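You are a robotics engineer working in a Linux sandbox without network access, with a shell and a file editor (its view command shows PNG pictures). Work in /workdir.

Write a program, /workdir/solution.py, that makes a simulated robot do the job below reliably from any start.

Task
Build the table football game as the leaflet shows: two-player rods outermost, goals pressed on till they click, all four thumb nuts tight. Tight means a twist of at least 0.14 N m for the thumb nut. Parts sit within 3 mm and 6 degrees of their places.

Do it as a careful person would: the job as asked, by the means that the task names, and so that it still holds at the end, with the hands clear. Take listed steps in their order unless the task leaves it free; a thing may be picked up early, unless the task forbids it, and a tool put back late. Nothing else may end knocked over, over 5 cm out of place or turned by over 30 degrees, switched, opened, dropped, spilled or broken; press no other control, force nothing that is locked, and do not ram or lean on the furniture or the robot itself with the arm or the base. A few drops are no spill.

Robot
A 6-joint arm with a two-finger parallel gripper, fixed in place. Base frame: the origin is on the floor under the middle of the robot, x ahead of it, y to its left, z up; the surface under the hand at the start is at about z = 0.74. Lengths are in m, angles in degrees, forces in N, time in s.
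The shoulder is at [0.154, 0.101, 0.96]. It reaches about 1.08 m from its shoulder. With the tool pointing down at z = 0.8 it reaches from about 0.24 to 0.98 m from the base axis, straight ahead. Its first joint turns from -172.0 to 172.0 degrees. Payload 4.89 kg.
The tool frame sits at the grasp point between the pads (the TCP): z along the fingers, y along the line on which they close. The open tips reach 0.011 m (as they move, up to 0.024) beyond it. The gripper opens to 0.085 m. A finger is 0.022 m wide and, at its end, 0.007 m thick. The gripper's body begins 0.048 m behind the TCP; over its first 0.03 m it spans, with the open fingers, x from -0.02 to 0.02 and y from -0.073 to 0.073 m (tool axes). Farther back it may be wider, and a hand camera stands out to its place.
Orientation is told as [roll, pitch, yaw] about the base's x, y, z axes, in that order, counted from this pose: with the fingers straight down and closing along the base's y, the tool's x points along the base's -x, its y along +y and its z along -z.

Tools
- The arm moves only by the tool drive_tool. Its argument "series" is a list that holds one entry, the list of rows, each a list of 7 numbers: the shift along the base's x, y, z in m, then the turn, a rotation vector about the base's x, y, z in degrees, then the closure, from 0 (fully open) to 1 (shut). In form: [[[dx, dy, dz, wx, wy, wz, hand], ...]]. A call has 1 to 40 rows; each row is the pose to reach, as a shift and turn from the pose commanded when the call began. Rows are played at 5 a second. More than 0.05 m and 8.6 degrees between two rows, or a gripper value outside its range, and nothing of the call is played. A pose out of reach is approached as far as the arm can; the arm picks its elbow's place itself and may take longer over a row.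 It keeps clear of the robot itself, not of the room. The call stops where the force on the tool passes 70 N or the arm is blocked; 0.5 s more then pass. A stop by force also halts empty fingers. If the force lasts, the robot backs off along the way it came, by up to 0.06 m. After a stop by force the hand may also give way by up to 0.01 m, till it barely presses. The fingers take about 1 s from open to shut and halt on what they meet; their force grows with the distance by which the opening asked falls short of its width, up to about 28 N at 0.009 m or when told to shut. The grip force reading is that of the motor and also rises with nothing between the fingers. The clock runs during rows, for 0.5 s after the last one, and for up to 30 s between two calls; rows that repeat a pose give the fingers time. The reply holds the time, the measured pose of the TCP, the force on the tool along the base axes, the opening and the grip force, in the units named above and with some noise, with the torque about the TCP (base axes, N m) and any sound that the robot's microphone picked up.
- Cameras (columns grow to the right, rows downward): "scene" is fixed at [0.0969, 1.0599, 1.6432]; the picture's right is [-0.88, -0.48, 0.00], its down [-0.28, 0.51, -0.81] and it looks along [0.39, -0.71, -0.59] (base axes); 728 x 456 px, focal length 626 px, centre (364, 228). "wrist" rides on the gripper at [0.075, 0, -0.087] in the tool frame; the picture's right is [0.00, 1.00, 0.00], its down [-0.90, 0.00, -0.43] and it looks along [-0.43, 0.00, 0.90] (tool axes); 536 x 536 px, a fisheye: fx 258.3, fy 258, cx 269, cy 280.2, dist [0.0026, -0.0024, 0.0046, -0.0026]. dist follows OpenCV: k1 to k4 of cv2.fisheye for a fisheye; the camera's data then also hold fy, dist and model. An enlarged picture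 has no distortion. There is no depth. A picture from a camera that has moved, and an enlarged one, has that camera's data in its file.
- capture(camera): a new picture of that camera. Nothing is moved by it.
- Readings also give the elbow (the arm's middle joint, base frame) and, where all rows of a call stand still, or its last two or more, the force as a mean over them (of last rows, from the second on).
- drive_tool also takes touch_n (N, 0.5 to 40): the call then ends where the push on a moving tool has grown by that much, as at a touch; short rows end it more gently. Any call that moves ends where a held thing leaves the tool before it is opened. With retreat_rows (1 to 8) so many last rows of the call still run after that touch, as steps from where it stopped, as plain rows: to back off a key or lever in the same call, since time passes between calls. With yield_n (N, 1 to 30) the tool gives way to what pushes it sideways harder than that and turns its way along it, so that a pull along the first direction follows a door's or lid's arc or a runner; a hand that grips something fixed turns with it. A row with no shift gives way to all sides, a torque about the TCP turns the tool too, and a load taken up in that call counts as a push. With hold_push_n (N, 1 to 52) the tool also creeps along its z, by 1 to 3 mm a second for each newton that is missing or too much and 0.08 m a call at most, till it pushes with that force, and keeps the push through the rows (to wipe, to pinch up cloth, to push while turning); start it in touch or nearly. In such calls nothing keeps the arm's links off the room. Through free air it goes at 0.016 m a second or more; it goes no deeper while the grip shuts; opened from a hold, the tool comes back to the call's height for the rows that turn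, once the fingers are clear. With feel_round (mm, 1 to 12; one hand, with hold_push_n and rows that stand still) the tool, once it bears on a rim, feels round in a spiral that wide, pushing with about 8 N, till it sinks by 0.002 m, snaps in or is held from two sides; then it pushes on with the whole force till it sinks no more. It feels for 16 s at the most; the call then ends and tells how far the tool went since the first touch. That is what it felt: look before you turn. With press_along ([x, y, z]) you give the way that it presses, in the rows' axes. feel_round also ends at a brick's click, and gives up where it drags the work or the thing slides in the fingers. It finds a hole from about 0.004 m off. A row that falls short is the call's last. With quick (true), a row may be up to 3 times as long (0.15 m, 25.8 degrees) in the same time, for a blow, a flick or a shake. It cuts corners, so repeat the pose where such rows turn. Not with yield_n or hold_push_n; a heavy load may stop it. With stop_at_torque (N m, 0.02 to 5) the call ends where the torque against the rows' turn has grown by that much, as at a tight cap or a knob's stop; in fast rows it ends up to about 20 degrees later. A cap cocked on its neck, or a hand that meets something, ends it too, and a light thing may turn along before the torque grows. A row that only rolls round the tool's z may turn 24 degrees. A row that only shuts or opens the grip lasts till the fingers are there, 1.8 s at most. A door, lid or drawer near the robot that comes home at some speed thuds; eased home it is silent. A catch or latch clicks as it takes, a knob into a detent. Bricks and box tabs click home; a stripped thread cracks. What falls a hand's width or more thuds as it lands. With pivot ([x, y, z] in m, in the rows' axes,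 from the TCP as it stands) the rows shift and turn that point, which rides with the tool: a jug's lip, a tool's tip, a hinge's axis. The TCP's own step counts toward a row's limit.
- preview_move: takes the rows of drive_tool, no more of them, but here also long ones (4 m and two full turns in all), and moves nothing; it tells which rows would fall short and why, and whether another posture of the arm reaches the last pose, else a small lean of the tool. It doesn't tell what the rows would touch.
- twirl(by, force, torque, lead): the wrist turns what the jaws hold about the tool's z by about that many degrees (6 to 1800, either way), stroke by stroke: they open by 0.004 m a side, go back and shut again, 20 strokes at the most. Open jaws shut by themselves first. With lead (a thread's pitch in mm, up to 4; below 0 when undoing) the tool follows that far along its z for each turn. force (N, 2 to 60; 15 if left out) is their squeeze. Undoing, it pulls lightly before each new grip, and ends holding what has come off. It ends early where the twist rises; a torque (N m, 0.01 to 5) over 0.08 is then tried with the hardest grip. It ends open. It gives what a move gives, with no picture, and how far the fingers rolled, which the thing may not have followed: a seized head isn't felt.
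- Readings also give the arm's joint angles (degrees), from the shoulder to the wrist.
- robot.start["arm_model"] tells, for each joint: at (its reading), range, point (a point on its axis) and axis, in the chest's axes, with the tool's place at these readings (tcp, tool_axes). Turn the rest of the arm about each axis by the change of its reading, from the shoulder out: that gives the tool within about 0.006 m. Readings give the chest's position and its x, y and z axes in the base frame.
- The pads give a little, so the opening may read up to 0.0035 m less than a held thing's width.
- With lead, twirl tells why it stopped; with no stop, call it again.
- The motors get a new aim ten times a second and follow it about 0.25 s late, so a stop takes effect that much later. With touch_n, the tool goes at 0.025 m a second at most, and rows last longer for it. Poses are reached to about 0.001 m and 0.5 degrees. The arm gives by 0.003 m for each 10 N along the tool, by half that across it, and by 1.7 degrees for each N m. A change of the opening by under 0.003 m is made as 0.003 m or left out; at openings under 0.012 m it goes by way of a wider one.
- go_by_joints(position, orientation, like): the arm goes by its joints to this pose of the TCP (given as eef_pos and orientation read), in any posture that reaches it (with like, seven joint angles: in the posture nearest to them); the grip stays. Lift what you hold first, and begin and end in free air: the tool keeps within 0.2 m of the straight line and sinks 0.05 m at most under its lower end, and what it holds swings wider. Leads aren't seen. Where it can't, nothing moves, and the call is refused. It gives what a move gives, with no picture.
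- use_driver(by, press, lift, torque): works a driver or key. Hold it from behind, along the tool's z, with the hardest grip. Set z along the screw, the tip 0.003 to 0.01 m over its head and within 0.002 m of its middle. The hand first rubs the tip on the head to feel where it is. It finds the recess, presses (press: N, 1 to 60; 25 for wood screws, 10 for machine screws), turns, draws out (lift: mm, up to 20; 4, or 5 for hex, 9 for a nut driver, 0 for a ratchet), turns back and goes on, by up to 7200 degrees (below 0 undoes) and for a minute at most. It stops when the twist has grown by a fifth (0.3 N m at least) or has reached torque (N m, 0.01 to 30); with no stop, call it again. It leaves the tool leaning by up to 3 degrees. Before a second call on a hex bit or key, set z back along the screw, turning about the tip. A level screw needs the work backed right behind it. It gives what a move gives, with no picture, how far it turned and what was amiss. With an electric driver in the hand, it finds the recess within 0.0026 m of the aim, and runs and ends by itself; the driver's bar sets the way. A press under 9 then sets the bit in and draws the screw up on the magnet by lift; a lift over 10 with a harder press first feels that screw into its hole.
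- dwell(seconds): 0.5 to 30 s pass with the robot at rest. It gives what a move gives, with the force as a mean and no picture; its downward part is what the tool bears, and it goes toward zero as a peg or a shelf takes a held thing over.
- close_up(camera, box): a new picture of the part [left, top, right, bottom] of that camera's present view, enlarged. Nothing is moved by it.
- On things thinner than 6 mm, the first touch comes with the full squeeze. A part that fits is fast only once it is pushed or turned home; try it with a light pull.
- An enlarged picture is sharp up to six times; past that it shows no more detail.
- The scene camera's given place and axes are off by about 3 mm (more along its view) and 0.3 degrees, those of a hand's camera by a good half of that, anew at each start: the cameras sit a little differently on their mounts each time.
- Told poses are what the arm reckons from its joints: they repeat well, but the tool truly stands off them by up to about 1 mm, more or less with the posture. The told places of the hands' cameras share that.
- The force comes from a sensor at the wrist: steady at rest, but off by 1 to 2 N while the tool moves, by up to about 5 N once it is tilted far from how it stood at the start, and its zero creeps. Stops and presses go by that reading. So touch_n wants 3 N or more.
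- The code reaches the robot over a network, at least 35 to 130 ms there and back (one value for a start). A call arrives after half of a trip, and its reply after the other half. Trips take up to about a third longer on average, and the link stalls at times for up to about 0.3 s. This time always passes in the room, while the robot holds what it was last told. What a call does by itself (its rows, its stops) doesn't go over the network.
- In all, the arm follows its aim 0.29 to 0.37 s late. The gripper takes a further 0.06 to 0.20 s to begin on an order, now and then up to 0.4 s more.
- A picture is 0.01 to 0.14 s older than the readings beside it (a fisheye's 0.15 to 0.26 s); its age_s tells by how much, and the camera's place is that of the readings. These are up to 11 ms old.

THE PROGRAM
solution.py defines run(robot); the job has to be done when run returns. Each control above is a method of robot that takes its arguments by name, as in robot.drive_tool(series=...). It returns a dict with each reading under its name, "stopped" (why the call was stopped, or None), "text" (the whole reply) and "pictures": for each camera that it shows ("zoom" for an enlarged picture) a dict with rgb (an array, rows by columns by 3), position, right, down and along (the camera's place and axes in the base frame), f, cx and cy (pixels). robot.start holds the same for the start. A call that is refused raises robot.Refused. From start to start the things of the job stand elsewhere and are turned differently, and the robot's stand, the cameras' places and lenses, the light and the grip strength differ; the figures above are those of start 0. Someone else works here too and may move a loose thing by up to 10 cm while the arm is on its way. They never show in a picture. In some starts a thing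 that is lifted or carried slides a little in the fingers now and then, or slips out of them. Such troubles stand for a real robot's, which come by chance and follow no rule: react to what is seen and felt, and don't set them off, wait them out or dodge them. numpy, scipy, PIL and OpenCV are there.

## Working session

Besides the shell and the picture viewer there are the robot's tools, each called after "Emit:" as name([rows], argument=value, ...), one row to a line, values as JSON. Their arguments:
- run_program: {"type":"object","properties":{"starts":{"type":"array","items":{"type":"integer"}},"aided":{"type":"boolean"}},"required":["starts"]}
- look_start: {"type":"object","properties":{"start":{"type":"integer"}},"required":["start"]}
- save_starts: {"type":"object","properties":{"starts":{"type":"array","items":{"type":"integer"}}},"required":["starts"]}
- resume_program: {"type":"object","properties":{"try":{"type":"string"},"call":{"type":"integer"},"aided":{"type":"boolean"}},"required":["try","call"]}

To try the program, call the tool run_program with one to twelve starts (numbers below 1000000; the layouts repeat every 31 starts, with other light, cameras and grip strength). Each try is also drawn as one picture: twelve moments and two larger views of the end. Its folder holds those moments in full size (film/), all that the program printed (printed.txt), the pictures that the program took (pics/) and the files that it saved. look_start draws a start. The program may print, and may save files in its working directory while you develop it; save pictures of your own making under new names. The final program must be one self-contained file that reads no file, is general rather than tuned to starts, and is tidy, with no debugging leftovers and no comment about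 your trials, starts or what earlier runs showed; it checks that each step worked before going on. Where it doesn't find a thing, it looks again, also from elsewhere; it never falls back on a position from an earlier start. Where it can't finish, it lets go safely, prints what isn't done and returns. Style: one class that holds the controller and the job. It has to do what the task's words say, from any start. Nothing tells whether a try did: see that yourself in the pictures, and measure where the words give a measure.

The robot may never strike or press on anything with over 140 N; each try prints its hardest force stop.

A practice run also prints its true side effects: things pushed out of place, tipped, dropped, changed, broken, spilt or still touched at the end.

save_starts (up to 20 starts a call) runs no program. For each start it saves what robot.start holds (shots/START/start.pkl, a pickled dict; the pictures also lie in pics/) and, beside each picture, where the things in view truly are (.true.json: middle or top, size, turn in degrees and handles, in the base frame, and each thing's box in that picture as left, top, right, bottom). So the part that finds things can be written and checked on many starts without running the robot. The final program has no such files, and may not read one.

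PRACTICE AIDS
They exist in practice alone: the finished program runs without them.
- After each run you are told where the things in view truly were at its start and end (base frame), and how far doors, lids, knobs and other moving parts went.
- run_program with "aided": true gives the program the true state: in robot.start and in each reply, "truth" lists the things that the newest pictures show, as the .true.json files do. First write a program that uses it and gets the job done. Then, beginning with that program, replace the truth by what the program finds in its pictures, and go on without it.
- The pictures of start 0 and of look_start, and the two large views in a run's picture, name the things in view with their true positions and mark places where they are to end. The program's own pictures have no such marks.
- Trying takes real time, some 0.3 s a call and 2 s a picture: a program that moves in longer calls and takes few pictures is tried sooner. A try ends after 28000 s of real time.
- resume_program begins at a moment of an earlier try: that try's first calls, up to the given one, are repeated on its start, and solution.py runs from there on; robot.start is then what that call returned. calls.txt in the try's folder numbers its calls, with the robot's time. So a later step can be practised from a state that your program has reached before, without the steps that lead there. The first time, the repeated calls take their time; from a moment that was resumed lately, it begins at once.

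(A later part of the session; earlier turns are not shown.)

Emit:
run_program(starts=[1,2,3,4,5,6,7,8,9,10,11,13])

```text
start 1: the program ran to its end; ended at 19 s after 17 calls; force stops 0; side effects: none; picture: runs/009_start1/film.png
truly, at the start (base frame, m): end wall middle [0.719, -0.3, 0.768], turned 79.0 degrees; side wall middle [0.675, -0.466, 0.773], turned -4.0 degrees; top rail middle [0.667, -0.576, 0.769], turned -4.0 degrees; red score bar middle [0.491, 0.333, 0.753], turned -65.0 degrees; small white ball middle [0.85, 0.387, 0.75], turned 70.0 degrees; end wall middle [0.783, -0.367, 0.768], turned -88.0 degrees; side wall middle [0.671, -0.522, 0.773], turned -4.0 degrees; top rail middle [0.663, -0.629, 0.769], turned -4.0 degrees; blue score bar middle [0.503, 0.43, 0.753], turned -16.0 degrees; small white ball middle [0.743, 0.562, 0.75], turned -177.0 degrees; red two-player rod middle [0.697, 0.25, 0.78], turned -90.0 degrees; blue three-player rod middle [0.697, 0.35, 0.78], turned -90.0 degrees; red three-player rod middle [0.578, 0.179, 0.768], turned -99.0 degrees; blue two-player rod middle [0.697, 0.3, 0.78], turned -90.0 degrees; red goal middle [0.737, 0.465, 0.757], turned 147.0 degrees; blue goal middle [0.619, 0.457, 0.757], turned 163.0 degrees
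truly, at the end (base frame, m): end wall middle [0.719, -0.3, 0.768], turned 79.0 degrees; side wall middle [0.675, -0.466, 0.773], turned -4.0 degrees; top rail middle [0.667, -0.576, 0.769], turned -4.0 degrees; red score bar middle [0.491, 0.333, 0.753], turned -65.0 degrees; small white ball middle [0.85, 0.387, 0.75], turned 70.0 degrees; end wall middle [0.783, -0.367, 0.768], turned -88.0 degrees; side wall middle [0.671, -0.522, 0.773], turned -4.0 degrees; top rail middle [0.663, -0.629, 0.769], turned -4.0 degrees; blue score bar middle [0.503, 0.43, 0.753], turned -16.0 degrees; small white ball middle [0.743, 0.562, 0.75], turned -177.0 degrees; red two-player rod middle [0.697, 0.25, 0.78], turned -90.0 degrees; blue three-player rod middle [0.697, 0.35, 0.78], turned -90.0 degrees; red three-player rod middle [0.578, 0.179, 0.768], turned -99.0 degrees; blue two-player rod middle [0.697, 0.3, 0.78], turned -90.0 degrees; red goal middle [0.737, 0.465, 0.757], turned 147.0 degrees; blue goal middle [0.619, 0.457, 0.757], turned 163.0 degrees
3.9 [0.6293, 0.5806, 1.0299] [0.0, 7.7, -90.0] [34.2, 42.5, 0.0, 49.1, 96.0, 83.6, 124.4] 124.3005394799345 None
5.9 [0.6293, 0.2402, 1.0299] [0.1, 8.2, -89.8] [7.1, 15.2, 0.0, 89.9, 106.2, 81.9, 97.0] 97.232037036351 None
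7.8 [0.6296, -0.0999, 1.0296] [0.0, 8.0, -89.9] [-26.4, 12.3, 0.0, 92.4, 101.2, 82.9, 63.3] 63.382855196353276 None
9.8 [0.6293, -0.4599, 1.0295] [0.1, 8.0, -90.0] [-51.2, 36.1, 0.0, 57.4, 87.3, 84.9, 38.6] 38.623340379280116 None
12.0 [0.6594, -0.0993, 0.9903] [-0.1, 0.0, -149.9] [-22.1, 17.0, 0.0, 92.9, 109.9, 90.0, 127.8] 127.8499618694031 None
14.2 [0.6595, -0.0996, 0.9904] [0.0, 0.0, -59.8] [-22.1, 17.0, 0.0, 92.9, 109.9, 90.0, 37.7] 37.8499618694031 None
16.4 [0.6594, -0.0996, 0.9903] [0.1, 0.0, 30.1] [-22.2, 17.0, 0.0, 92.9, 109.9, 89.9, -52.3] -52.15003813059689 None
18.5 [0.6595, -0.0997, 0.9904] [0.2, -0.1, 119.8] [-22.1, 17.1, 0.0, 92.8, 109.7, 90.1, -141.9] -142.1500381305969 None

start 2: the program ran to its end; ended at 18 s after 17 calls; force stops 0; side effects: none; picture: runs/009_start2/film.png
truly, at the start (base frame, m): end wall middle [0.581, -0.162, 0.768], turned 16.0 degrees; side wall middle [0.655, -0.468, 0.773], turned -2.0 degrees; top rail middle [0.651, -0.578, 0.769], turned -2.0 degrees; red score bar middle [0.798, 0.452, 0.753], turned 28.0 degrees; small white ball middle [0.584, 0.424, 0.75], turned 115.0 degrees; end wall middle [0.717, -0.36, 0.768], turned -97.0 degrees; side wall middle [0.653, -0.524, 0.773], turned -2.0 degrees; top rail middle [0.65, -0.632, 0.769], turned -2.0 degrees; blue score bar middle [0.703, 0.457, 0.753], turned -145.0 degrees; small white ball middle [0.818, 0.454, 0.75], turned -37.0 degrees; red two-player rod middle [0.747, 0.2, 0.78], turned -90.0 degrees; blue three-player rod middle [0.747, 0.3, 0.78], turned -90.0 degrees; red three-player rod middle [0.747, 0.15, 0.78], turned -90.0 degrees; blue two-player rod middle [0.915, 0.369, 0.771], turned 0.0 degrees; red goal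 middle [0.534, 0.266, 0.757], turned 66.0 degrees; blue goal middle [0.75, 0.365, 0.757], turned -87.0 degrees
truly, at the end (base frame, m): end wall middle [0.581, -0.162, 0.768], turned 16.0 degrees; side wall middle [0.655, -0.468, 0.773], turned -2.0 degrees; top rail middle [0.651, -0.578, 0.769], turned -2.0 degrees; red score bar middle [0.798, 0.452, 0.753], turned 28.0 degrees; small white ball middle [0.584, 0.424, 0.75], turned 115.0 degrees; end wall middle [0.717, -0.36, 0.768], turned -97.0 degrees; side wall middle [0.653, -0.524, 0.773], turned -2.0 degrees; top rail middle [0.65, -0.632, 0.769], turned -2.0 degrees; blue score bar middle [0.703, 0.457, 0.753], turned -145.0 degrees; small white ball middle [0.818, 0.454, 0.75], turned -37.0 degrees; red two-player rod middle [0.747, 0.2, 0.78], turned -90.0 degrees; blue three-player rod middle [0.747, 0.3, 0.78], turned -90.0 degrees; red three-player rod middle [0.747, 0.15, 0.78], turned -90.0 degrees; blue two-player rod middle [0.915, 0.369, 0.771], turned 0.0 degrees; red goal middle [0.534, 0.266, 0.757], turned 66.0 degrees; blue goal middle [0.75, 0.365, 0.757], turned -87.0 degrees
3.7 [0.6298, 0.5806, 1.0302] [-0.1, 8.0, -90.0] [34.0, 42.5, 0.0, 49.2, 96.0, 83.3, 124.3] 124.3005394799345 None
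5.6 [0.6299, 0.2398, 1.0296] [0.1, 7.9, -90.0] [7.1, 15.3, 0.0, 89.9, 106.3, 82.2, 97.2] 97.232037036351 None
7.5 [0.63, -0.1005, 1.03] [0.0, 7.8, -90.1] [-26.4, 12.3, 0.0, 92.4, 101.2, 83.0, 63.5] 63.382855196353276 None
9.5 [0.6298, -0.4605, 1.0297] [0.1, 8.0, -90.3] [-51.2, 36.2, 0.0, 57.1, 87.2, 84.9, 38.8] 38.623340379280116 None
11.6 [0.6597, -0.1, 0.99] [-0.1, -0.1, -150.0] [-22.2, 17.1, 0.0, 92.8, 109.8, 90.0, 127.8] 127.8499618694031 None
13.8 [0.6597, -0.1003, 0.99] [-0.1, -0.1, -59.8] [-22.2, 17.0, 0.0, 93.0, 110.1, 90.1, 37.6] 37.8499618694031 None
15.9 [0.6597, -0.1003, 0.99] [0.0, -0.2, 29.9] [-22.3, 17.0, 0.0, 93.1, 110.2, 89.9, -52.2] -52.15003813059689 None
18.1 [0.6596, -0.1003, 0.9899] [0.0, -0.2, 119.8] [-22.2, 17.1, 0.0, 92.9, 109.8, 89.9, -142.0] -142.1500381305969 None

start 3: the program ran to its end; ended at 19 s after 17 calls; force stops 0; side effects: none; picture: runs/009_start3/film.png
truly, at the start (base frame, m): end wall middle [0.608, -0.463, 0.768], turned 72.0 degrees; side wall middle [0.606, -0.567, 0.773], turned -6.0 degrees; top rail middle [0.595, -0.676, 0.769], turned -6.0 degrees; red score bar middle [0.456, 0.247, 0.753], turned 110.0 degrees; small white ball middle [0.675, 0.374, 0.75], turned -142.0 degrees; end wall middle [0.896, -0.535, 0.768], turned 29.0 degrees; side wall middle [0.6, -0.622, 0.773], turned -6.0 degrees; top rail middle [0.589, -0.73, 0.769], turned -6.0 degrees; blue score bar middle [0.523, 0.437, 0.753], turned -126.0 degrees; small white ball middle [0.566, 0.291, 0.75], turned -103.0 degrees; red two-player rod middle [0.622, 0.094, 0.78], turned -91.0 degrees; blue three-player rod middle [0.624, 0.194, 0.78], turned -91.0 degrees; red three-player rod middle [0.621, 0.044, 0.78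], turned -91.0 degrees; blue two-player rod middle [0.623, 0.144, 0.78], turned -91.0 degrees; red goal middle [0.328, 0.289, 0.757], turned 70.0 degrees; blue goal middle [0.654, 0.27, 0.757], turned -87.0 degrees
truly, at the end (base frame, m): end wall middle [0.608, -0.463, 0.768], turned 72.0 degrees; side wall middle [0.606, -0.567, 0.773], turned -6.0 degrees; top rail middle [0.595, -0.676, 0.769], turned -6.0 degrees; red score bar middle [0.456, 0.247, 0.753], turned 110.0 degrees; small white ball middle [0.675, 0.374, 0.75], turned -142.0 degrees; end wall middle [0.896, -0.535, 0.768], turned 29.0 degrees; side wall middle [0.6, -0.622, 0.773], turned -6.0 degrees; top rail middle [0.589, -0.73, 0.769], turned -6.0 degrees; blue score bar middle [0.523, 0.437, 0.753], turned -126.0 degrees; small white ball middle [0.566, 0.291, 0.75], turned -103.0 degrees; red two-player rod middle [0.622, 0.094, 0.78], turned -91.0 degrees; blue three-player rod middle [0.624, 0.194, 0.78], turned -91.0 degrees; red three-player rod middle [0.621, 0.044, 0.78], turned -91.0 degrees; blue two-player rod middle [0.623, 0.144, 0.78], turned -91.0 degrees; red goal middle [0.328, 0.289, 0.757], turned 70.0 degrees; blue goal middle [0.654, 0.27, 0.757], turned -87.0 degrees
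3.7 [0.6294, 0.5803, 1.03] [-0.1, 8.1, -89.9] [34.0, 42.3, 0.0, 49.5, 96.3, 83.2, 124.2] 124.3005394799345 None
5.8 [0.6293, 0.2402, 1.0295] [0.1, 7.9, -89.8] [7.2, 15.3, 0.0, 89.8, 106.2, 82.1, 97.0] 97.232037036351 None
7.8 [0.6298, -0.1004, 1.0297] [0.0, 8.0, -90.2] [-26.5, 12.3, 0.0, 92.4, 101.2, 82.9, 63.5] 63.382855196353276 None
9.9 [0.6296, -0.4606, 1.0296] [0.1, 8.1, -89.9] [-51.2, 36.2, 0.0, 57.1, 87.1, 84.8, 38.4] 38.623340379280116 None
12.2 [0.6598, -0.1, 0.9903] [0.1, 0.2, -150.0] [-22.2, 17.0, 0.0, 93.1, 110.3, 89.9, 127.7] 127.8499618694031 None
14.4 [0.6597, -0.1002, 0.9903] [0.2, 0.2, -60.3] [-22.3, 17.1, 0.0, 92.9, 109.9, 89.7, 38.0] 37.8499618694031 None
16.7 [0.6597, -0.1002, 0.99] [0.2, -0.1, 29.8] [-22.3, 17.1, 0.0, 92.9, 109.9, 89.8, -52.1] -52.15003813059689 None
19.0 [0.6598, -0.1003, 0.9902] [0.2, -0.2, 120.0] [-22.2, 17.2, 0.0, 92.6, 109.6, 90.1, -142.2] -142.1500381305969 None

start 4: the program ran to its end; ended at 18 s after 17 calls; force stops 0; side effects: none; picture: runs/009_start4/film.png
truly, at the start (base frame, m): end wall middle [0.573, -0.196, 0.768], turned 91.0 degrees; side wall middle [0.604, -0.34, 0.773], turned 0.0 degrees; top rail middle [0.605, -0.45, 0.769], turned 0.0 degrees; red score bar middle [0.585, 0.541, 0.753], turned -60.0 degrees; small white ball middle [0.611, 0.683, 0.75], turned -99.0 degrees; end wall middle [0.689, -0.264, 0.768], turned -89.0 degrees; side wall middle [0.605, -0.396, 0.773], turned 0.0 degrees; top rail middle [0.605, -0.504, 0.769], turned 0.0 degrees; blue score bar middle [0.467, 0.599, 0.753], turned -119.0 degrees; small white ball middle [0.719, 0.545, 0.75], turned -144.0 degrees; red two-player rod middle [0.674, 0.35, 0.78], turned -86.0 degrees; blue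 three-player rod middle [0.666, 0.449, 0.78], turned -86.0 degrees; red three-player rod middle [0.677, 0.3, 0.78], turned -86.0 degrees; blue two-player rod middle [0.67, 0.399, 0.78], turned -86.0 degrees; red goal middle [0.436, 0.466, 0.757], turned -148.0 degrees; blue goal middle [0.507, 0.688, 0.757], turned 70.0 degrees
truly, at the end (base frame, m): end wall middle [0.573, -0.196, 0.768], turned 91.0 degrees; side wall middle [0.604, -0.34, 0.773], turned 0.0 degrees; top rail middle [0.605, -0.45, 0.769], turned 0.0 degrees; red score bar middle [0.585, 0.541, 0.753], turned -60.0 degrees; small white ball middle [0.611, 0.683, 0.75], turned -99.0 degrees; end wall middle [0.689, -0.264, 0.768], turned -89.0 degrees; side wall middle [0.605, -0.396, 0.773], turned 0.0 degrees; top rail middle [0.605, -0.504, 0.769], turned 0.0 degrees; blue score bar middle [0.467, 0.599, 0.753], turned -119.0 degrees; small white ball middle [0.719, 0.545, 0.75], turned -144.0 degrees; red two-player rod middle [0.674, 0.35, 0.78], turned -86.0 degrees; blue three-player rod middle [0.666, 0.449, 0.78], turned -86.0 degrees; red three-player rod middle [0.677, 0.3, 0.78], turned -86.0 degrees; blue two-player rod middle [0.67, 0.399, 0.78], turned -86.0 degrees; red goal middle [0.436, 0.466, 0.757], turned -148.0 degrees; blue goal middle [0.507, 0.688, 0.757], turned 70.0 degrees
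3.6 [0.6301, 0.5795, 1.0301] [-0.2, 7.9, -90.0] [34.0, 42.5, 0.0, 49.2, 95.9, 83.4, 124.3] 124.3005394799345 None
5.6 [0.6294, 0.24, 1.0299] [-0.1, 7.9, -90.0] [7.2, 15.4, 0.0, 89.7, 106.0, 82.2, 97.3] 97.232037036351 None
7.5 [0.6295, -0.1002, 1.03] [-0.1, 7.8, -90.1] [-26.4, 12.3, 0.0, 92.4, 101.1, 83.0, 63.5] 63.382855196353276 None
9.4 [0.6295, -0.4601, 1.03] [0.0, 8.1, -89.9] [-51.2, 36.2, 0.0, 57.0, 86.9, 85.0, 38.4] 38.623340379280116 None
11.6 [0.6597, -0.0995, 0.9899] [-0.1, -0.1, -149.7] [-22.1, 17.2, 0.0, 92.8, 109.9, 90.1, 127.6] 127.8499618694031 None
13.8 [0.6601, -0.0999, 0.9897] [0.0, -0.1, -60.0] [-22.2, 17.1, 0.0, 93.0, 110.2, 90.1, 37.8] 37.8499618694031 None
16.0 [0.6601, -0.0999, 0.9897] [0.1, -0.1, 29.9] [-22.3, 17.1, 0.0, 93.0, 110.1, 89.8, -52.1] -52.15003813059689 None
18.1 [0.6601, -0.0999, 0.9897] [0.2, -0.2, 120.0] [-22.2, 17.2, 0.0, 92.7, 109.7, 90.0, -142.1] -142.1500381305969 None

start 5: the program ran to its end; ended at 19 s after 17 calls; force stops 0; side effects: none; picture: runs/009_start5/film.png
truly, at the start (base frame, m): end wall middle [0.885, -0.356, 0.768], turned -20.0 degrees; side wall middle [0.588, -0.465, 0.773], turned -4.0 degrees; top rail middle [0.581, -0.575, 0.769], turned -4.0 degrees; red score bar middle [0.715, 0.437, 0.753], turned -9.0 degrees; small white ball middle [0.704, 0.554, 0.75], turned 92.0 degrees; end wall middle [0.427, -0.234, 0.768], turned -168.0 degrees; side wall middle [0.584, -0.521, 0.773], turned -4.0 degrees; top rail middle [0.577, -0.629, 0.769], turned -4.0 degrees; blue score bar middle [0.391, 0.299, 0.753], turned -4.0 degrees; small white ball middle [0.771, 0.541, 0.75], turned 120.0 degrees; red two-player rod middle [0.656, 0.244, 0.78], turned -93.0 degrees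; blue three-player rod middle [0.662, 0.344, 0.78], turned -93.0 degrees; red three-player rod middle [0.461, 0.028, 0.768], turned -16.0 degrees; blue two-player rod middle [0.659, 0.294, 0.78], turned -93.0 degrees; red goal middle [0.586, 0.414, 0.757], turned -88.0 degrees; blue goal middle [0.435, 0.451, 0.757], turned -145.0 degrees
truly, at the end (base frame, m): end wall middle [0.885, -0.356, 0.768], turned -20.0 degrees; side wall middle [0.588, -0.465, 0.773], turned -4.0 degrees; top rail middle [0.581, -0.575, 0.769], turned -4.0 degrees; red score bar middle [0.715, 0.437, 0.753], turned -9.0 degrees; small white ball middle [0.704, 0.554, 0.75], turned 92.0 degrees; end wall middle [0.427, -0.234, 0.768], turned -168.0 degrees; side wall middle [0.584, -0.521, 0.773], turned -4.0 degrees; top rail middle [0.577, -0.629, 0.769], turned -4.0 degrees; blue score bar middle [0.391, 0.299, 0.753], turned -4.0 degrees; small white ball middle [0.771, 0.541, 0.75], turned 120.0 degrees; red two-player rod middle [0.656, 0.244, 0.78], turned -93.0 degrees; blue three-player rod middle [0.662, 0.344, 0.78], turned -93.0 degrees; red three-player rod middle [0.461, 0.028, 0.768], turned -16.0 degrees; blue two-player rod middle [0.659, 0.294, 0.78], turned -93.0 degrees; red goal middle [0.586, 0.414, 0.757], turned -88.0 degrees; blue goal middle [0.435, 0.451, 0.757], turned -145.0 degrees
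4.0 [0.6298, 0.5807, 1.0302] [-0.2, 8.1, -89.9] [34.0, 42.5, 0.0, 49.2, 96.1, 83.2, 124.1] 124.3005394799345 None
6.0 [0.6296, 0.24, 1.0298] [0.1, 8.2, -90.2] [7.1, 15.3, 0.0, 89.9, 106.3, 81.9, 97.3] 97.232037036351 None
8.0 [0.63, -0.0999, 1.0297] [0.1, 8.2, -90.2] [-26.5, 12.3, 0.0, 92.5, 101.2, 82.6, 63.4] 63.382855196353276 None
10.0 [0.6292, -0.4598, 1.0294] [0.0, 8.2, -90.1] [-51.2, 36.2, 0.0, 57.1, 86.9, 84.9, 38.6] 38.623340379280116 None
12.4 [0.66, -0.0992, 0.99] [0.0, 0.1, -149.8] [-22.2, 17.0, 0.0, 93.0, 110.1, 89.9, 127.6] 127.8499618694031 None
14.6 [0.66, -0.0993, 0.9899] [0.2, 0.1, -60.1] [-22.2, 17.0, 0.0, 93.0, 110.0, 89.8, 37.9] 37.8499618694031 None
16.8 [0.66, -0.0993, 0.99] [0.3, -0.1, 29.9] [-22.2, 17.1, 0.0, 92.8, 109.8, 89.8, -52.1] -52.15003813059689 None
19.0 [0.66, -0.0994, 0.9901] [0.2, -0.1, 119.9] [-22.1, 17.2, 0.0, 92.7, 109.7, 90.1, -142.1] -142.1500381305969 None

start 6: the program ran to its end; ended at 19 s after 17 calls; force stops 0; side effects: none; picture: runs/009_start6/film.png
truly, at the start (base frame, m): end wall middle [0.555, -0.294, 0.768], turned 89.0 degrees; side wall middle [0.595, -0.428, 0.773], turned 0.0 degrees; top rail middle [0.595, -0.538, 0.769], turned 0.0 degrees; red score bar middle [0.678, 0.522, 0.753], turned 176.0 degrees; small white ball middle [0.799, 0.435, 0.762], turned 17.0 degrees; end wall middle [0.733, -0.338, 0.768], turned -88.0 degrees; side wall middle [0.595, -0.484, 0.773], turned 0.0 degrees; top rail middle [0.595, -0.592, 0.769], turned 0.0 degrees; blue score bar middle [0.459, 0.517, 0.753], turned -86.0 degrees; small white ball middle [0.802, 0.124, 0.75], turned -126.0 degrees; red two-player rod middle [0.601, 0.446, 0.771], turned 93.0 degrees; blue three-player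 rod middle [0.669, 0.364, 0.78], turned -91.0 degrees; red three-player rod middle [0.489, 0.025, 0.768], turned 8.0 degrees; blue two-player rod middle [0.668, 0.314, 0.78], turned -91.0 degrees; red goal middle [0.473, 0.582, 0.757], turned -111.0 degrees; blue goal middle [0.831, 0.616, 0.757], turned 122.0 degrees
truly, at the end (base frame, m): end wall middle [0.555, -0.294, 0.768], turned 89.0 degrees; side wall middle [0.595, -0.428, 0.773], turned 0.0 degrees; top rail middle [0.595, -0.538, 0.769], turned 0.0 degrees; red score bar middle [0.678, 0.522, 0.753], turned 176.0 degrees; small white ball middle [0.799, 0.435, 0.762], turned 17.0 degrees; end wall middle [0.733, -0.338, 0.768], turned -88.0 degrees; side wall middle [0.595, -0.484, 0.773], turned 0.0 degrees; top rail middle [0.595, -0.592, 0.769], turned 0.0 degrees; blue score bar middle [0.459, 0.517, 0.753], turned -86.0 degrees; small white ball middle [0.802, 0.124, 0.75], turned -126.0 degrees; red two-player rod middle [0.601, 0.446, 0.771], turned 93.0 degrees; blue three-player rod middle [0.669, 0.364, 0.78], turned -91.0 degrees; red three-player rod middle [0.489, 0.025, 0.768], turned 8.0 degrees; blue two-player rod middle [0.668, 0.314, 0.78], turned -91.0 degrees; red goal middle [0.473, 0.582, 0.757], turned -111.0 degrees; blue goal middle [0.831, 0.616, 0.757], turned 122.0 degrees
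3.6 [0.6299, 0.5803, 1.0295] [-0.2, 8.2, -90.0] [34.0, 42.4, 0.0, 49.4, 96.2, 83.1, 124.2] 124.3005394799345 None
5.6 [0.6303, 0.2398, 1.0302] [0.2, 8.0, -89.7] [7.1, 15.3, 0.0, 89.8, 106.2, 82.1, 96.8] 97.232037036351 None
7.6 [0.63, -0.1004, 1.0297] [-0.1, 8.2, -90.1] [-26.5, 12.4, 0.0, 92.2, 100.9, 82.7, 63.4] 63.382855196353276 None
9.6 [0.6302, -0.4606, 1.0298] [0.2, 8.1, -89.8] [-51.2, 36.3, 0.0, 57.0, 87.1, 84.8, 38.3] 38.623340379280116 None
11.8 [0.6604, -0.1, 0.9899] [0.0, 0.0, -149.8] [-22.2, 17.2, 0.0, 92.8, 109.9, 90.0, 127.6] 127.8499618694031 None
14.0 [0.6602, -0.0997, 0.99] [0.0, 0.0, -60.0] [-22.2, 17.1, 0.0, 92.9, 110.0, 90.0, 37.8] 37.8499618694031 None
16.2 [0.6602, -0.0997, 0.9899] [0.2, 0.0, 30.1] [-22.2, 17.1, 0.0, 92.8, 109.9, 89.9, -52.3] -52.15003813059689 None
18.5 [0.6603, -0.0998, 0.9901] [0.2, -0.1, 120.2] [-22.1, 17.2, 0.0, 92.6, 109.6, 90.1, -142.3] -142.1500381305969 None

start 7: the program ran to its end; ended at 19 s after 17 calls; force stops 0; side effects: none; picture: runs/009_start7/film.png
truly, at the start (base frame, m): end wall middle [0.96, -0.263, 0.768], turned 173.0 degrees; side wall middle [0.671, -0.609, 0.773], turned -10.0 degrees; top rail middle [0.651, -0.717, 0.769], turned -10.0 degrees; red score bar middle [0.558, 0.311, 0.753], turned 12.0 degrees; small white ball middle [0.719, 0.375, 0.75], turned -145.0 degrees; end wall middle [0.724, -0.523, 0.768], turned -81.0 degrees; side wall middle [0.661, -0.664, 0.773], turned -10.0 degrees; top rail middle [0.642, -0.77, 0.769], turned -10.0 degrees; blue score bar middle [0.417, 0.19, 0.753], turned -173.0 degrees; small white ball middle [0.762, 0.316, 0.762], turned 38.0 degrees; red two-player rod middle [0.656, 0.089, 0.78], turned -84.0 degrees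; blue three-player rod middle [0.646, 0.189, 0.78], turned -84.0 degrees; red three-player rod middle [0.662, 0.039, 0.78], turned -84.0 degrees; blue two-player rod middle [0.651, 0.139, 0.78], turned -84.0 degrees; red goal middle [0.453, 0.378, 0.757], turned 165.0 degrees; blue goal middle [0.674, 0.275, 0.757], turned -104.0 degrees
truly, at the end (base frame, m): end wall middle [0.96, -0.263, 0.768], turned 173.0 degrees; side wall middle [0.671, -0.609, 0.773], turned -10.0 degrees; top rail middle [0.651, -0.717, 0.769], turned -10.0 degrees; red score bar middle [0.558, 0.311, 0.753], turned 12.0 degrees; small white ball middle [0.719, 0.375, 0.75], turned -145.0 degrees; end wall middle [0.724, -0.523, 0.768], turned -81.0 degrees; side wall middle [0.661, -0.664, 0.773], turned -10.0 degrees; top rail middle [0.642, -0.77, 0.769], turned -10.0 degrees; blue score bar middle [0.417, 0.19, 0.753], turned -173.0 degrees; small white ball middle [0.762, 0.316, 0.762], turned 38.0 degrees; red two-player rod middle [0.656, 0.089, 0.78], turned -84.0 degrees; blue three-player rod middle [0.646, 0.189, 0.78], turned -84.0 degrees; red three-player rod middle [0.662, 0.039, 0.78], turned -84.0 degrees; blue two-player rod middle [0.651, 0.139, 0.78], turned -84.0 degrees; red goal middle [0.453, 0.378, 0.757], turned 165.0 degrees; blue goal middle [0.674, 0.275, 0.757], turned -104.0 degrees
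4.2 [0.629, 0.5803, 1.03] [0.1, 7.9, -90.0] [34.1, 42.3, 0.0, 49.5, 96.3, 83.5, 124.3] 124.3005394799345 None
6.2 [0.6293, 0.2399, 1.03] [0.2, 8.1, -89.9] [7.1, 15.2, 0.0, 90.0, 106.4, 82.0, 97.1] 97.232037036351 None
8.3 [0.6301, -0.1, 1.0301] [0.1, 8.0, -90.0] [-26.4, 12.3, 0.0, 92.4, 101.2, 82.8, 63.4] 63.382855196353276 None
10.5 [0.6298, -0.4603, 1.0297] [0.3, 8.0, -90.1] [-51.2, 36.1, 0.0, 57.3, 87.3, 84.8, 38.6] 38.623340379280116 None
12.7 [0.6596, -0.0994, 0.9903] [0.2, 0.1, -150.0] [-22.1, 17.0, 0.0, 93.1, 110.3, 90.1, 127.9] 127.8499618694031 None
14.8 [0.6596, -0.0996, 0.9902] [0.1, 0.1, -60.2] [-22.2, 17.0, 0.0, 92.9, 110.0, 89.9, 38.0] 37.8499618694031 None
17.0 [0.6595, -0.0996, 0.9902] [0.1, -0.1, 29.9] [-22.2, 17.0, 0.0, 93.0, 110.0, 89.9, -52.1] -52.15003813059689 None
19.2 [0.6595, -0.0996, 0.9902] [0.0, 0.0, 120.0] [-22.2, 17.1, 0.0, 92.9, 110.0, 90.0, -142.2] -142.1500381305969 None

start 8: the program ran to its end; ended at 18 s after 17 calls; force stops 0; side effects: none; picture: runs/009_start8/film.png
truly, at the start (base frame, m): end wall middle [0.627, -0.351, 0.768], turned 100.0 degrees; side wall middle [0.656, -0.43, 0.773], turned 3.0 degrees; top rail middle [0.662, -0.54, 0.769], turned 3.0 degrees; red score bar middle [0.781, 0.573, 0.753], turned -170.0 degrees; small white ball middle [0.611, 0.504, 0.75], turned 53.0 degrees; end wall middle [0.797, -0.163, 0.768], turned 177.0 degrees; side wall middle [0.659, -0.486, 0.773], turned 3.0 degrees; top rail middle [0.665, -0.594, 0.769], turned 3.0 degrees; blue score bar middle [0.508, 0.569, 0.753], turned 85.0 degrees; small white ball middle [0.704, 0.486, 0.75], turned -146.0 degrees; red two-player rod middle [0.66, 0.23, 0.78], turned -89.0 degrees; blue three-player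 rod middle [0.658, 0.33, 0.78], turned -89.0 degrees; red three-player rod middle [0.482, 0.042, 0.768], turned 8.0 degrees; blue two-player rod middle [0.659, 0.28, 0.78], turned -89.0 degrees; red goal middle [0.431, 0.451, 0.757], turned 159.0 degrees; blue goal middle [0.664, 0.413, 0.757], turned -84.0 degrees
truly, at the end (base frame, m): end wall middle [0.627, -0.351, 0.768], turned 100.0 degrees; side wall middle [0.656, -0.43, 0.773], turned 3.0 degrees; top rail middle [0.662, -0.54, 0.769], turned 3.0 degrees; red score bar middle [0.781, 0.573, 0.753], turned -170.0 degrees; small white ball middle [0.611, 0.504, 0.75], turned 53.0 degrees; end wall middle [0.797, -0.163, 0.768], turned 177.0 degrees; side wall middle [0.659, -0.486, 0.773], turned 3.0 degrees; top rail middle [0.665, -0.594, 0.769], turned 3.0 degrees; blue score bar middle [0.508, 0.569, 0.753], turned 85.0 degrees; small white ball middle [0.704, 0.486, 0.75], turned -146.0 degrees; red two-player rod middle [0.66, 0.23, 0.78], turned -89.0 degrees; blue three-player rod middle [0.658, 0.33, 0.78], turned -89.0 degrees; red three-player rod middle [0.482, 0.042, 0.768], turned 8.0 degrees; blue two-player rod middle [0.659, 0.28, 0.78], turned -89.0 degrees; red goal middle [0.431, 0.451, 0.757], turned 159.0 degrees; blue goal middle [0.664, 0.413, 0.757], turned -84.0 degrees
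3.2 [0.629, 0.5803, 1.0301] [-0.1, 8.1, -89.8] [34.0, 42.3, 0.0, 49.6, 96.4, 83.2, 124.1] 124.3005394799345 None
5.1 [0.6298, 0.2402, 1.0302] [0.1, 8.1, -89.9] [7.1, 15.3, 0.0, 89.8, 106.2, 82.0, 97.2] 97.232037036351 None
7.1 [0.6298, -0.1004, 1.0301] [-0.1, 8.1, -90.0] [-26.5, 12.4, 0.0, 92.2, 100.9, 82.8, 63.2] 63.382855196353276 None
9.2 [0.6296, -0.4601, 1.0297] [-0.2, 8.0, -89.8] [-51.1, 36.3, 0.0, 56.8, 86.8, 85.1, 38.4] 38.623340379280116 None
11.6 [0.6598, -0.0995, 0.9899] [0.1, 0.2, -150.2] [-22.2, 17.0, 0.0, 93.2, 110.4, 89.9, 128.0] 127.8499618694031 None
13.8 [0.6595, -0.0996, 0.9901] [0.0, -0.1, -59.9] [-22.1, 17.0, 0.0, 93.0, 110.1, 90.0, 37.7] 37.8499618694031 None
15.9 [0.6595, -0.0995, 0.9902] [0.2, -0.1, 30.0] [-22.2, 17.0, 0.0, 93.0, 110.0, 89.8, -52.2] -52.15003813059689 None
18.1 [0.6596, -0.0997, 0.9901] [-0.1, -0.1, 119.8] [-22.2, 17.0, 0.0, 93.0, 110.1, 89.9, -142.1] -142.1500381305969 None

start 9: the program ran to its end; ended at 19 s after 17 calls; force stops 0; side effects: none; picture: runs/009_start9/film.png
truly, at the start (base frame, m): end wall middle [0.516, -0.104, 0.768], turned 28.0 degrees; side wall middle [0.606, -0.43, 0.773], turned -3.0 degrees; top rail middle [0.599, -0.54, 0.769], turned -3.0 degrees; red score bar middle [0.475, 0.15, 0.753], turned -140.0 degrees; small white ball middle [0.756, 0.386, 0.75], turned 105.0 degrees; end wall middle [0.979, -0.426, 0.768], turned -67.0 degrees; side wall middle [0.602, -0.486, 0.773], turned -3.0 degrees; top rail middle [0.596, -0.594, 0.769], turned -3.0 degrees; blue score bar middle [0.592, 0.45, 0.753], turned 174.0 degrees; small white ball middle [0.771, 0.346, 0.75], turned 158.0 degrees; red two-player rod middle [0.697, 0.15, 0.78], turned -90.0 degrees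; blue three-player rod middle [0.697, 0.25, 0.78], turned -90.0 degrees; red three-player rod middle [0.697, 0.1, 0.78], turned -90.0 degrees; blue two-player rod middle [0.697, 0.2, 0.78], turned -90.0 degrees; red goal middle [0.67, 0.332, 0.757], turned -106.0 degrees; blue goal middle [0.744, 0.5, 0.757], turned 131.0 degrees
truly, at the end (base frame, m): end wall middle [0.516, -0.104, 0.768], turned 28.0 degrees; side wall middle [0.606, -0.43, 0.773], turned -3.0 degrees; top rail middle [0.599, -0.54, 0.769], turned -3.0 degrees; red score bar middle [0.475, 0.15, 0.753], turned -140.0 degrees; small white ball middle [0.756, 0.386, 0.75], turned 105.0 degrees; end wall middle [0.979, -0.426, 0.768], turned -67.0 degrees; side wall middle [0.602, -0.486, 0.773], turned -3.0 degrees; top rail middle [0.596, -0.594, 0.769], turned -3.0 degrees; blue score bar middle [0.592, 0.45, 0.753], turned 174.0 degrees; small white ball middle [0.771, 0.346, 0.75], turned 158.0 degrees; red two-player rod middle [0.697, 0.15, 0.78], turned -90.0 degrees; blue three-player rod middle [0.697, 0.25, 0.78], turned -90.0 degrees; red three-player rod middle [0.697, 0.1, 0.78], turned -90.0 degrees; blue two-player rod middle [0.697, 0.2, 0.78], turned -90.0 degrees; red goal middle [0.67, 0.332, 0.757], turned -106.0 degrees; blue goal middle [0.744, 0.5, 0.757], turned 131.0 degrees
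4.0 [0.6298, 0.5804, 1.03] [0.0, 8.1, -89.9] [34.0, 42.4, 0.0, 49.4, 96.3, 83.3, 124.2] 124.3005394799345 None
6.0 [0.6301, 0.2402, 1.0299] [0.2, 7.9, -90.1] [7.2, 15.3, 0.0, 89.8, 106.3, 82.2, 97.4] 97.232037036351 None
8.0 [0.6302, -0.0999, 1.0299] [-0.1, 8.0, -90.1] [-26.4, 12.4, 0.0, 92.3, 101.0, 82.8, 63.5] 63.382855196353276 None
10.1 [0.63, -0.4604, 1.0301] [0.1, 8.0, -90.2] [-51.2, 36.2, 0.0, 57.1, 87.1, 84.9, 38.8] 38.623340379280116 None
12.2 [0.6601, -0.0996, 0.9896] [0.1, 0.0, -149.9] [-22.1, 17.1, 0.0, 93.0, 110.2, 90.0, 127.8] 127.8499618694031 None
14.5 [0.6601, -0.0998, 0.9896] [0.2, 0.0, -59.9] [-22.2, 17.1, 0.0, 93.0, 110.2, 89.8, 37.7] 37.8499618694031 None
16.6 [0.66, -0.0998, 0.9895] [0.3, 0.0, 29.8] [-22.2, 17.2, 0.0, 92.8, 109.8, 89.8, -52.0] -52.15003813059689 None
18.9 [0.6599, -0.0998, 0.9897] [0.0, 0.2, 120.0] [-22.1, 17.1, 0.0, 93.0, 110.2, 90.1, -142.1] -142.1500381305969 None

start 10: the program ran to its end; ended at 20 s after 17 calls; force stops 0; side effects: none; picture: runs/009_start10/film.png
truly, at the start (base frame, m): end wall middle [0.566, -0.19, 0.768], turned 5.0 degrees; side wall middle [0.724, -0.449, 0.773], turned -18.0 degrees; top rail middle [0.69, -0.553, 0.769], turned -18.0 degrees; red score bar middle [0.708, 0.527, 0.753], turned -53.0 degrees; small white ball middle [0.633, 0.602, 0.75], turned -61.0 degrees; end wall middle [0.767, -0.332, 0.768], turned -88.0 degrees; side wall middle [0.706, -0.502, 0.773], turned -18.0 degrees; top rail middle [0.673, -0.605, 0.769], turned -18.0 degrees; blue score bar middle [0.551, 0.103, 0.753], turned -145.0 degrees; small white ball middle [0.774, 0.594, 0.75], turned -125.0 degrees; red two-player rod middle [0.708, 0.259, 0.78], turned -87.0 degrees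; blue three-player rod middle [0.702, 0.359, 0.78], turned -87.0 degrees; red three-player rod middle [0.726, 0.196, 0.778], turned -97.0 degrees; blue two-player rod middle [0.705, 0.309, 0.78], turned -87.0 degrees; red goal middle [0.491, 0.349, 0.757], turned -87.0 degrees; blue goal middle [0.888, 0.583, 0.757], turned 135.0 degrees
truly, at the end (base frame, m): end wall middle [0.566, -0.19, 0.768], turned 5.0 degrees; side wall middle [0.724, -0.449, 0.773], turned -18.0 degrees; top rail middle [0.69, -0.553, 0.769], turned -18.0 degrees; red score bar middle [0.708, 0.527, 0.753], turned -53.0 degrees; small white ball middle [0.633, 0.602, 0.75], turned -61.0 degrees; end wall middle [0.767, -0.332, 0.768], turned -88.0 degrees; side wall middle [0.706, -0.502, 0.773], turned -18.0 degrees; top rail middle [0.673, -0.605, 0.769], turned -18.0 degrees; blue score bar middle [0.551, 0.103, 0.753], turned -145.0 degrees; small white ball middle [0.774, 0.594, 0.75], turned -125.0 degrees; red two-player rod middle [0.708, 0.259, 0.78], turned -87.0 degrees; blue three-player rod middle [0.702, 0.359, 0.78], turned -87.0 degrees; red three-player rod middle [0.726, 0.196, 0.778], turned -97.0 degrees; blue two-player rod middle [0.705, 0.309, 0.78], turned -87.0 degrees; red goal middle [0.491, 0.349, 0.757], turned -87.0 degrees; blue goal middle [0.888, 0.583, 0.757], turned 135.0 degrees
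3.9 [0.6293, 0.5801, 1.0298] [0.0, 7.8, -90.2] [34.1, 42.4, 0.0, 49.4, 96.2, 83.5, 124.6] 124.3005394799345 None
6.0 [0.6295, 0.24, 1.03] [0.1, 7.9, -90.0] [7.2, 15.3, 0.0, 89.8, 106.1, 82.2, 97.2] 97.232037036351 None
8.3 [0.6296, -0.1003, 1.0298] [0.1, 7.8, -89.9] [-26.4, 12.2, 0.0, 92.5, 101.3, 82.9, 63.3] 63.382855196353276 None
10.5 [0.6296, -0.4607, 1.03] [0.1, 8.1, -90.0] [-51.2, 36.2, 0.0, 57.0, 87.0, 84.8, 38.5] 38.623340379280116 None
12.8 [0.6602, -0.0996, 0.9899] [-0.1, -0.1, -149.9] [-22.2, 17.1, 0.0, 92.8, 109.8, 90.0, 127.7] 127.8499618694031 None
15.1 [0.6602, -0.0999, 0.9899] [-0.1, -0.2, -60.1] [-22.1, 17.1, 0.0, 93.0, 110.2, 90.2, 38.0] 37.8499618694031 None
17.4 [0.6602, -0.1, 0.9901] [-0.1, 0.0, 30.1] [-22.1, 17.1, 0.0, 93.0, 110.1, 90.1, -52.2] -52.15003813059689 None
19.8 [0.6602, -0.0999, 0.99] [-0.1, 0.2, 120.1] [-22.2, 17.0, 0.0, 93.0, 110.2, 90.1, -142.3] -142.1500381305969 None

start 11: the program ran to its end; ended at 18 s after 17 calls; force stops 0; side effects: none; picture: runs/009_start11/film.png
truly, at the start (base frame, m): end wall middle [0.637, -0.488, 0.768], turned 91.0 degrees; side wall middle [0.639, -0.576, 0.773], turned -11.0 degrees; top rail middle [0.617, -0.684, 0.769], turned -11.0 degrees; red score bar middle [0.649, 0.445, 0.753], turned 93.0 degrees; small white ball middle [0.917, 0.461, 0.75], turned -20.0 degrees; end wall middle [0.937, -0.514, 0.768], turned 110.0 degrees; side wall middle [0.628, -0.631, 0.773], turned -11.0 degrees; top rail middle [0.607, -0.737, 0.769], turned -11.0 degrees; blue score bar middle [0.554, 0.368, 0.753], turned -68.0 degrees; small white ball middle [0.769, 0.408, 0.75], turned -156.0 degrees; red two-player rod middle [0.716, 0.094, 0.78], turned -80.0 degrees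; blue three-player rod middle [0.7, 0.193, 0.78], turned -80.0 degrees; red three-player rod middle [0.519, 0.138, 0.768], turned -3.0 degrees; blue two-player rod middle [0.708, 0.144, 0.78], turned -80.0 degrees; red goal middle [0.608, 0.307, 0.757], turned -88.0 degrees; blue goal middle [0.726, 0.306, 0.757], turned -24.0 degrees
truly, at the end (base frame, m): end wall middle [0.637, -0.488, 0.768], turned 91.0 degrees; side wall middle [0.639, -0.576, 0.773], turned -11.0 degrees; top rail middle [0.617, -0.684, 0.769], turned -11.0 degrees; red score bar middle [0.649, 0.445, 0.753], turned 93.0 degrees; small white ball middle [0.917, 0.461, 0.75], turned -20.0 degrees; end wall middle [0.937, -0.514, 0.768], turned 110.0 degrees; side wall middle [0.628, -0.631, 0.773], turned -11.0 degrees; top rail middle [0.607, -0.737, 0.769], turned -11.0 degrees; blue score bar middle [0.554, 0.368, 0.753], turned -68.0 degrees; small white ball middle [0.769, 0.408, 0.75], turned -156.0 degrees; red two-player rod middle [0.716, 0.094, 0.78], turned -80.0 degrees; blue three-player rod middle [0.7, 0.193, 0.78], turned -80.0 degrees; red three-player rod middle [0.519, 0.138, 0.768], turned -3.0 degrees; blue two-player rod middle [0.708, 0.144, 0.78], turned -80.0 degrees; red goal middle [0.608, 0.307, 0.757], turned -88.0 degrees; blue goal middle [0.726, 0.306, 0.757], turned -24.0 degrees
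3.9 [0.6296, 0.5798, 1.0299] [0.0, 8.0, -89.9] [34.0, 42.4, 0.0, 49.4, 96.2, 83.4, 124.1] 124.3005394799345 None
5.8 [0.63, 0.2398, 1.0301] [-0.1, 8.0, -90.1] [7.1, 15.4, 0.0, 89.6, 106.0, 82.0, 97.3] 97.232037036351 None
7.7 [0.6294, -0.1004, 1.0299] [-0.1, 8.0, -90.1] [-26.5, 12.3, 0.0, 92.3, 101.0, 82.8, 63.4] 63.382855196353276 None
9.7 [0.6298, -0.4607, 1.03] [0.0, 7.9, -90.0] [-51.2, 36.3, 0.0, 57.0, 87.1, 85.0, 38.6] 38.623340379280116 None
11.8 [0.6599, -0.1001, 0.9901] [0.2, 0.1, -149.8] [-22.2, 17.0, 0.0, 93.1, 110.3, 90.0, 127.6] 127.8499618694031 None
13.9 [0.6604, -0.1006, 0.9901] [0.2, 0.2, -60.1] [-22.3, 17.1, 0.0, 92.8, 109.9, 89.7, 37.8] 37.8499618694031 None
16.0 [0.6602, -0.1003, 0.9901] [0.1, 0.0, 30.0] [-22.2, 17.1, 0.0, 92.8, 109.9, 89.9, -52.3] -52.15003813059689 None
18.1 [0.6603, -0.1003, 0.9901] [0.2, -0.2, 119.9] [-22.2, 17.3, 0.0, 92.6, 109.6, 90.1, -142.1] -142.1500381305969 None

start 13: the program ran to its end; ended at 18 s after 17 calls; force stops 0; side effects: none; picture: runs/009_start13/film.png
truly, at the start (base frame, m): end wall middle [0.649, -0.304, 0.768], turned 88.0 degrees; side wall middle [0.605, -0.455, 0.773], turned -13.0 degrees; top rail middle [0.581, -0.562, 0.769], turned -13.0 degrees; red score bar middle [0.784, 0.622, 0.753], turned -76.0 degrees; small white ball middle [0.668, 0.566, 0.75], turned 121.0 degrees; end wall middle [0.651, -0.362, 0.768], turned -91.0 degrees; side wall middle [0.593, -0.509, 0.773], turned -13.0 degrees; top rail middle [0.57, -0.615, 0.769], turned -13.0 degrees; blue score bar middle [0.803, 0.547, 0.753], turned 80.0 degrees; small white ball middle [0.605, 0.57, 0.75], turned -143.0 degrees; red two-player rod middle [0.606, 0.229, 0.78], turned -89.0 degrees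; blue three-player rod middle [0.605, 0.329, 0.78], turned -89.0 degrees; red three-player rod middle [0.607, 0.179, 0.78], turned -89.0 degrees; blue two-player rod middle [0.605, 0.279, 0.78], turned -89.0 degrees; red goal middle [0.445, 0.43, 0.757], turned -82.0 degrees; blue goal middle [0.601, 0.479, 0.757], turned -96.0 degrees
truly, at the end (base frame, m): end wall middle [0.649, -0.304, 0.768], turned 88.0 degrees; side wall middle [0.605, -0.455, 0.773], turned -13.0 degrees; top rail middle [0.581, -0.562, 0.769], turned -13.0 degrees; red score bar middle [0.784, 0.622, 0.753], turned -76.0 degrees; end wall middle [0.651, -0.362, 0.768], turned -91.0 degrees; side wall middle [0.593, -0.509, 0.773], turned -13.0 degrees; top rail middle [0.57, -0.615, 0.769], turned -13.0 degrees; blue score bar middle [0.803, 0.547, 0.753], turned 80.0 degrees; red two-player rod middle [0.606, 0.229, 0.78], turned -89.0 degrees; blue three-player rod middle [0.605, 0.329, 0.78], turned -89.0 degrees; red three-player rod middle [0.607, 0.179, 0.78], turned -89.0 degrees; blue two-player rod middle [0.605, 0.279, 0.78], turned -89.0 degrees; red goal middle [0.445, 0.43, 0.757], turned -82.0 degrees; blue goal middle [0.601, 0.479, 0.757], turned -96.0 degrees; thumb nut middle [0.94, -0.282, 0.746], turned 86.0 degrees; thumb nut middle [0.899, -0.47, 0.746], turned 157.0 degrees
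3.0 [0.6296, 0.5806, 1.0295] [0.0, 8.0, -90.0] [34.1, 42.4, 0.0, 49.4, 96.2, 83.4, 124.3] 124.3005394799345 None
5.0 [0.6298, 0.24, 1.0294] [-0.1, 8.1, -90.0] [7.1, 15.4, 0.0, 89.7, 106.0, 81.9, 97.1] 97.232037036351 None
6.9 [0.6306, -0.1001, 1.03] [-0.1, 8.2, -89.8] [-26.5, 12.5, 0.0, 92.1, 100.8, 82.7, 63.1] 63.382855196353276 None
8.9 [0.6299, -0.461, 1.0297] [0.0, 8.0, -89.9] [-51.1, 36.3, 0.0, 56.9, 87.0, 85.0, 38.5] 38.623340379280116 None
11.1 [0.6604, -0.0993, 0.9897] [0.1, -0.2, -150.1] [-22.1, 17.2, 0.0, 92.8, 110.0, 90.2, 128.1] 127.8499618694031 None
13.3 [0.66, -0.1, 0.9898] [0.1, -0.1, -60.2] [-22.2, 17.0, 0.0, 93.1, 110.3, 90.0, 38.0] 37.8499618694031 None
15.4 [0.6599, -0.0999, 0.9898] [0.2, -0.1, 30.0] [-22.3, 17.1, 0.0, 92.9, 110.0, 89.8, -52.3] -52.15003813059689 None
17.6 [0.6599, -0.0999, 0.9901] [0.0, -0.1, 120.2] [-22.2, 17.1, 0.0, 92.9, 109.9, 89.9, -142.4] -142.1500381305969 None
```

```bash
cd /workdir; ls runs; cat runs/009_start1/printed.txt
```

```text
002_start0
003_start0
004_start0
005_start0
006_start0
007_start0
008_start0
009_start1
009_start10
009_start11
009_start13
009_start2
009_start3
009_start4
009_start5
009_start6
009_start7
009_start8
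009_start9
3.9 [0.6293, 0.5806, 1.0299] [0.0, 7.7, -90.0] [34.2, 42.5, 0.0, 49.1, 96.0, 83.6, 124.4] 124.3005394799345 None
5.9 [0.6293, 0.2402, 1.0299] [0.1, 8.2, -89.8] [7.1, 15.2, 0.0, 89.9, 106.2, 81.9, 97.0] 97.232037036351 None
7.8 [0.6296, -0.0999, 1.0296] [0.0, 8.0, -89.9] [-26.4, 12.3, 0.0, 92.4, 101.2, 82.9, 63.3] 63.382855196353276 None
9.8 [0.6293, -0.4599, 1.0295] [0.1, 8.0, -90.0] [-51.2, 36.1, 0.0, 57.4, 87.3, 84.9, 38.6] 38.623340379280116 None
12.0 [0.6594, -0.0993, 0.9903] [-0.1, 0.0, -149.9] [-22.1, 17.0, 0.0, 92.9, 109.9, 90.0, 127.8] 127.8499618694031 None
14.2 [0.6595, -0.0996, 0.9904] [0.0, 0.0, -59.8] [-22.1, 17.0, 0.0, 92.9, 109.9, 90.0, 37.7] 37.8499618694031 None
16.4 [0.6594, -0.0996, 0.9903] [0.1, 0.0, 30.1] [-22.2, 17.0, 0.0, 92.9, 109.9, 89.9, -52.3] -52.15003813059689 None
18.5 [0.6595, -0.0997, 0.9904] [0.2, -0.1, 119.8] [-22.1, 17.1, 0.0, 92.8, 109.7, 90.1, -141.9] -142.1500381305969 None
```

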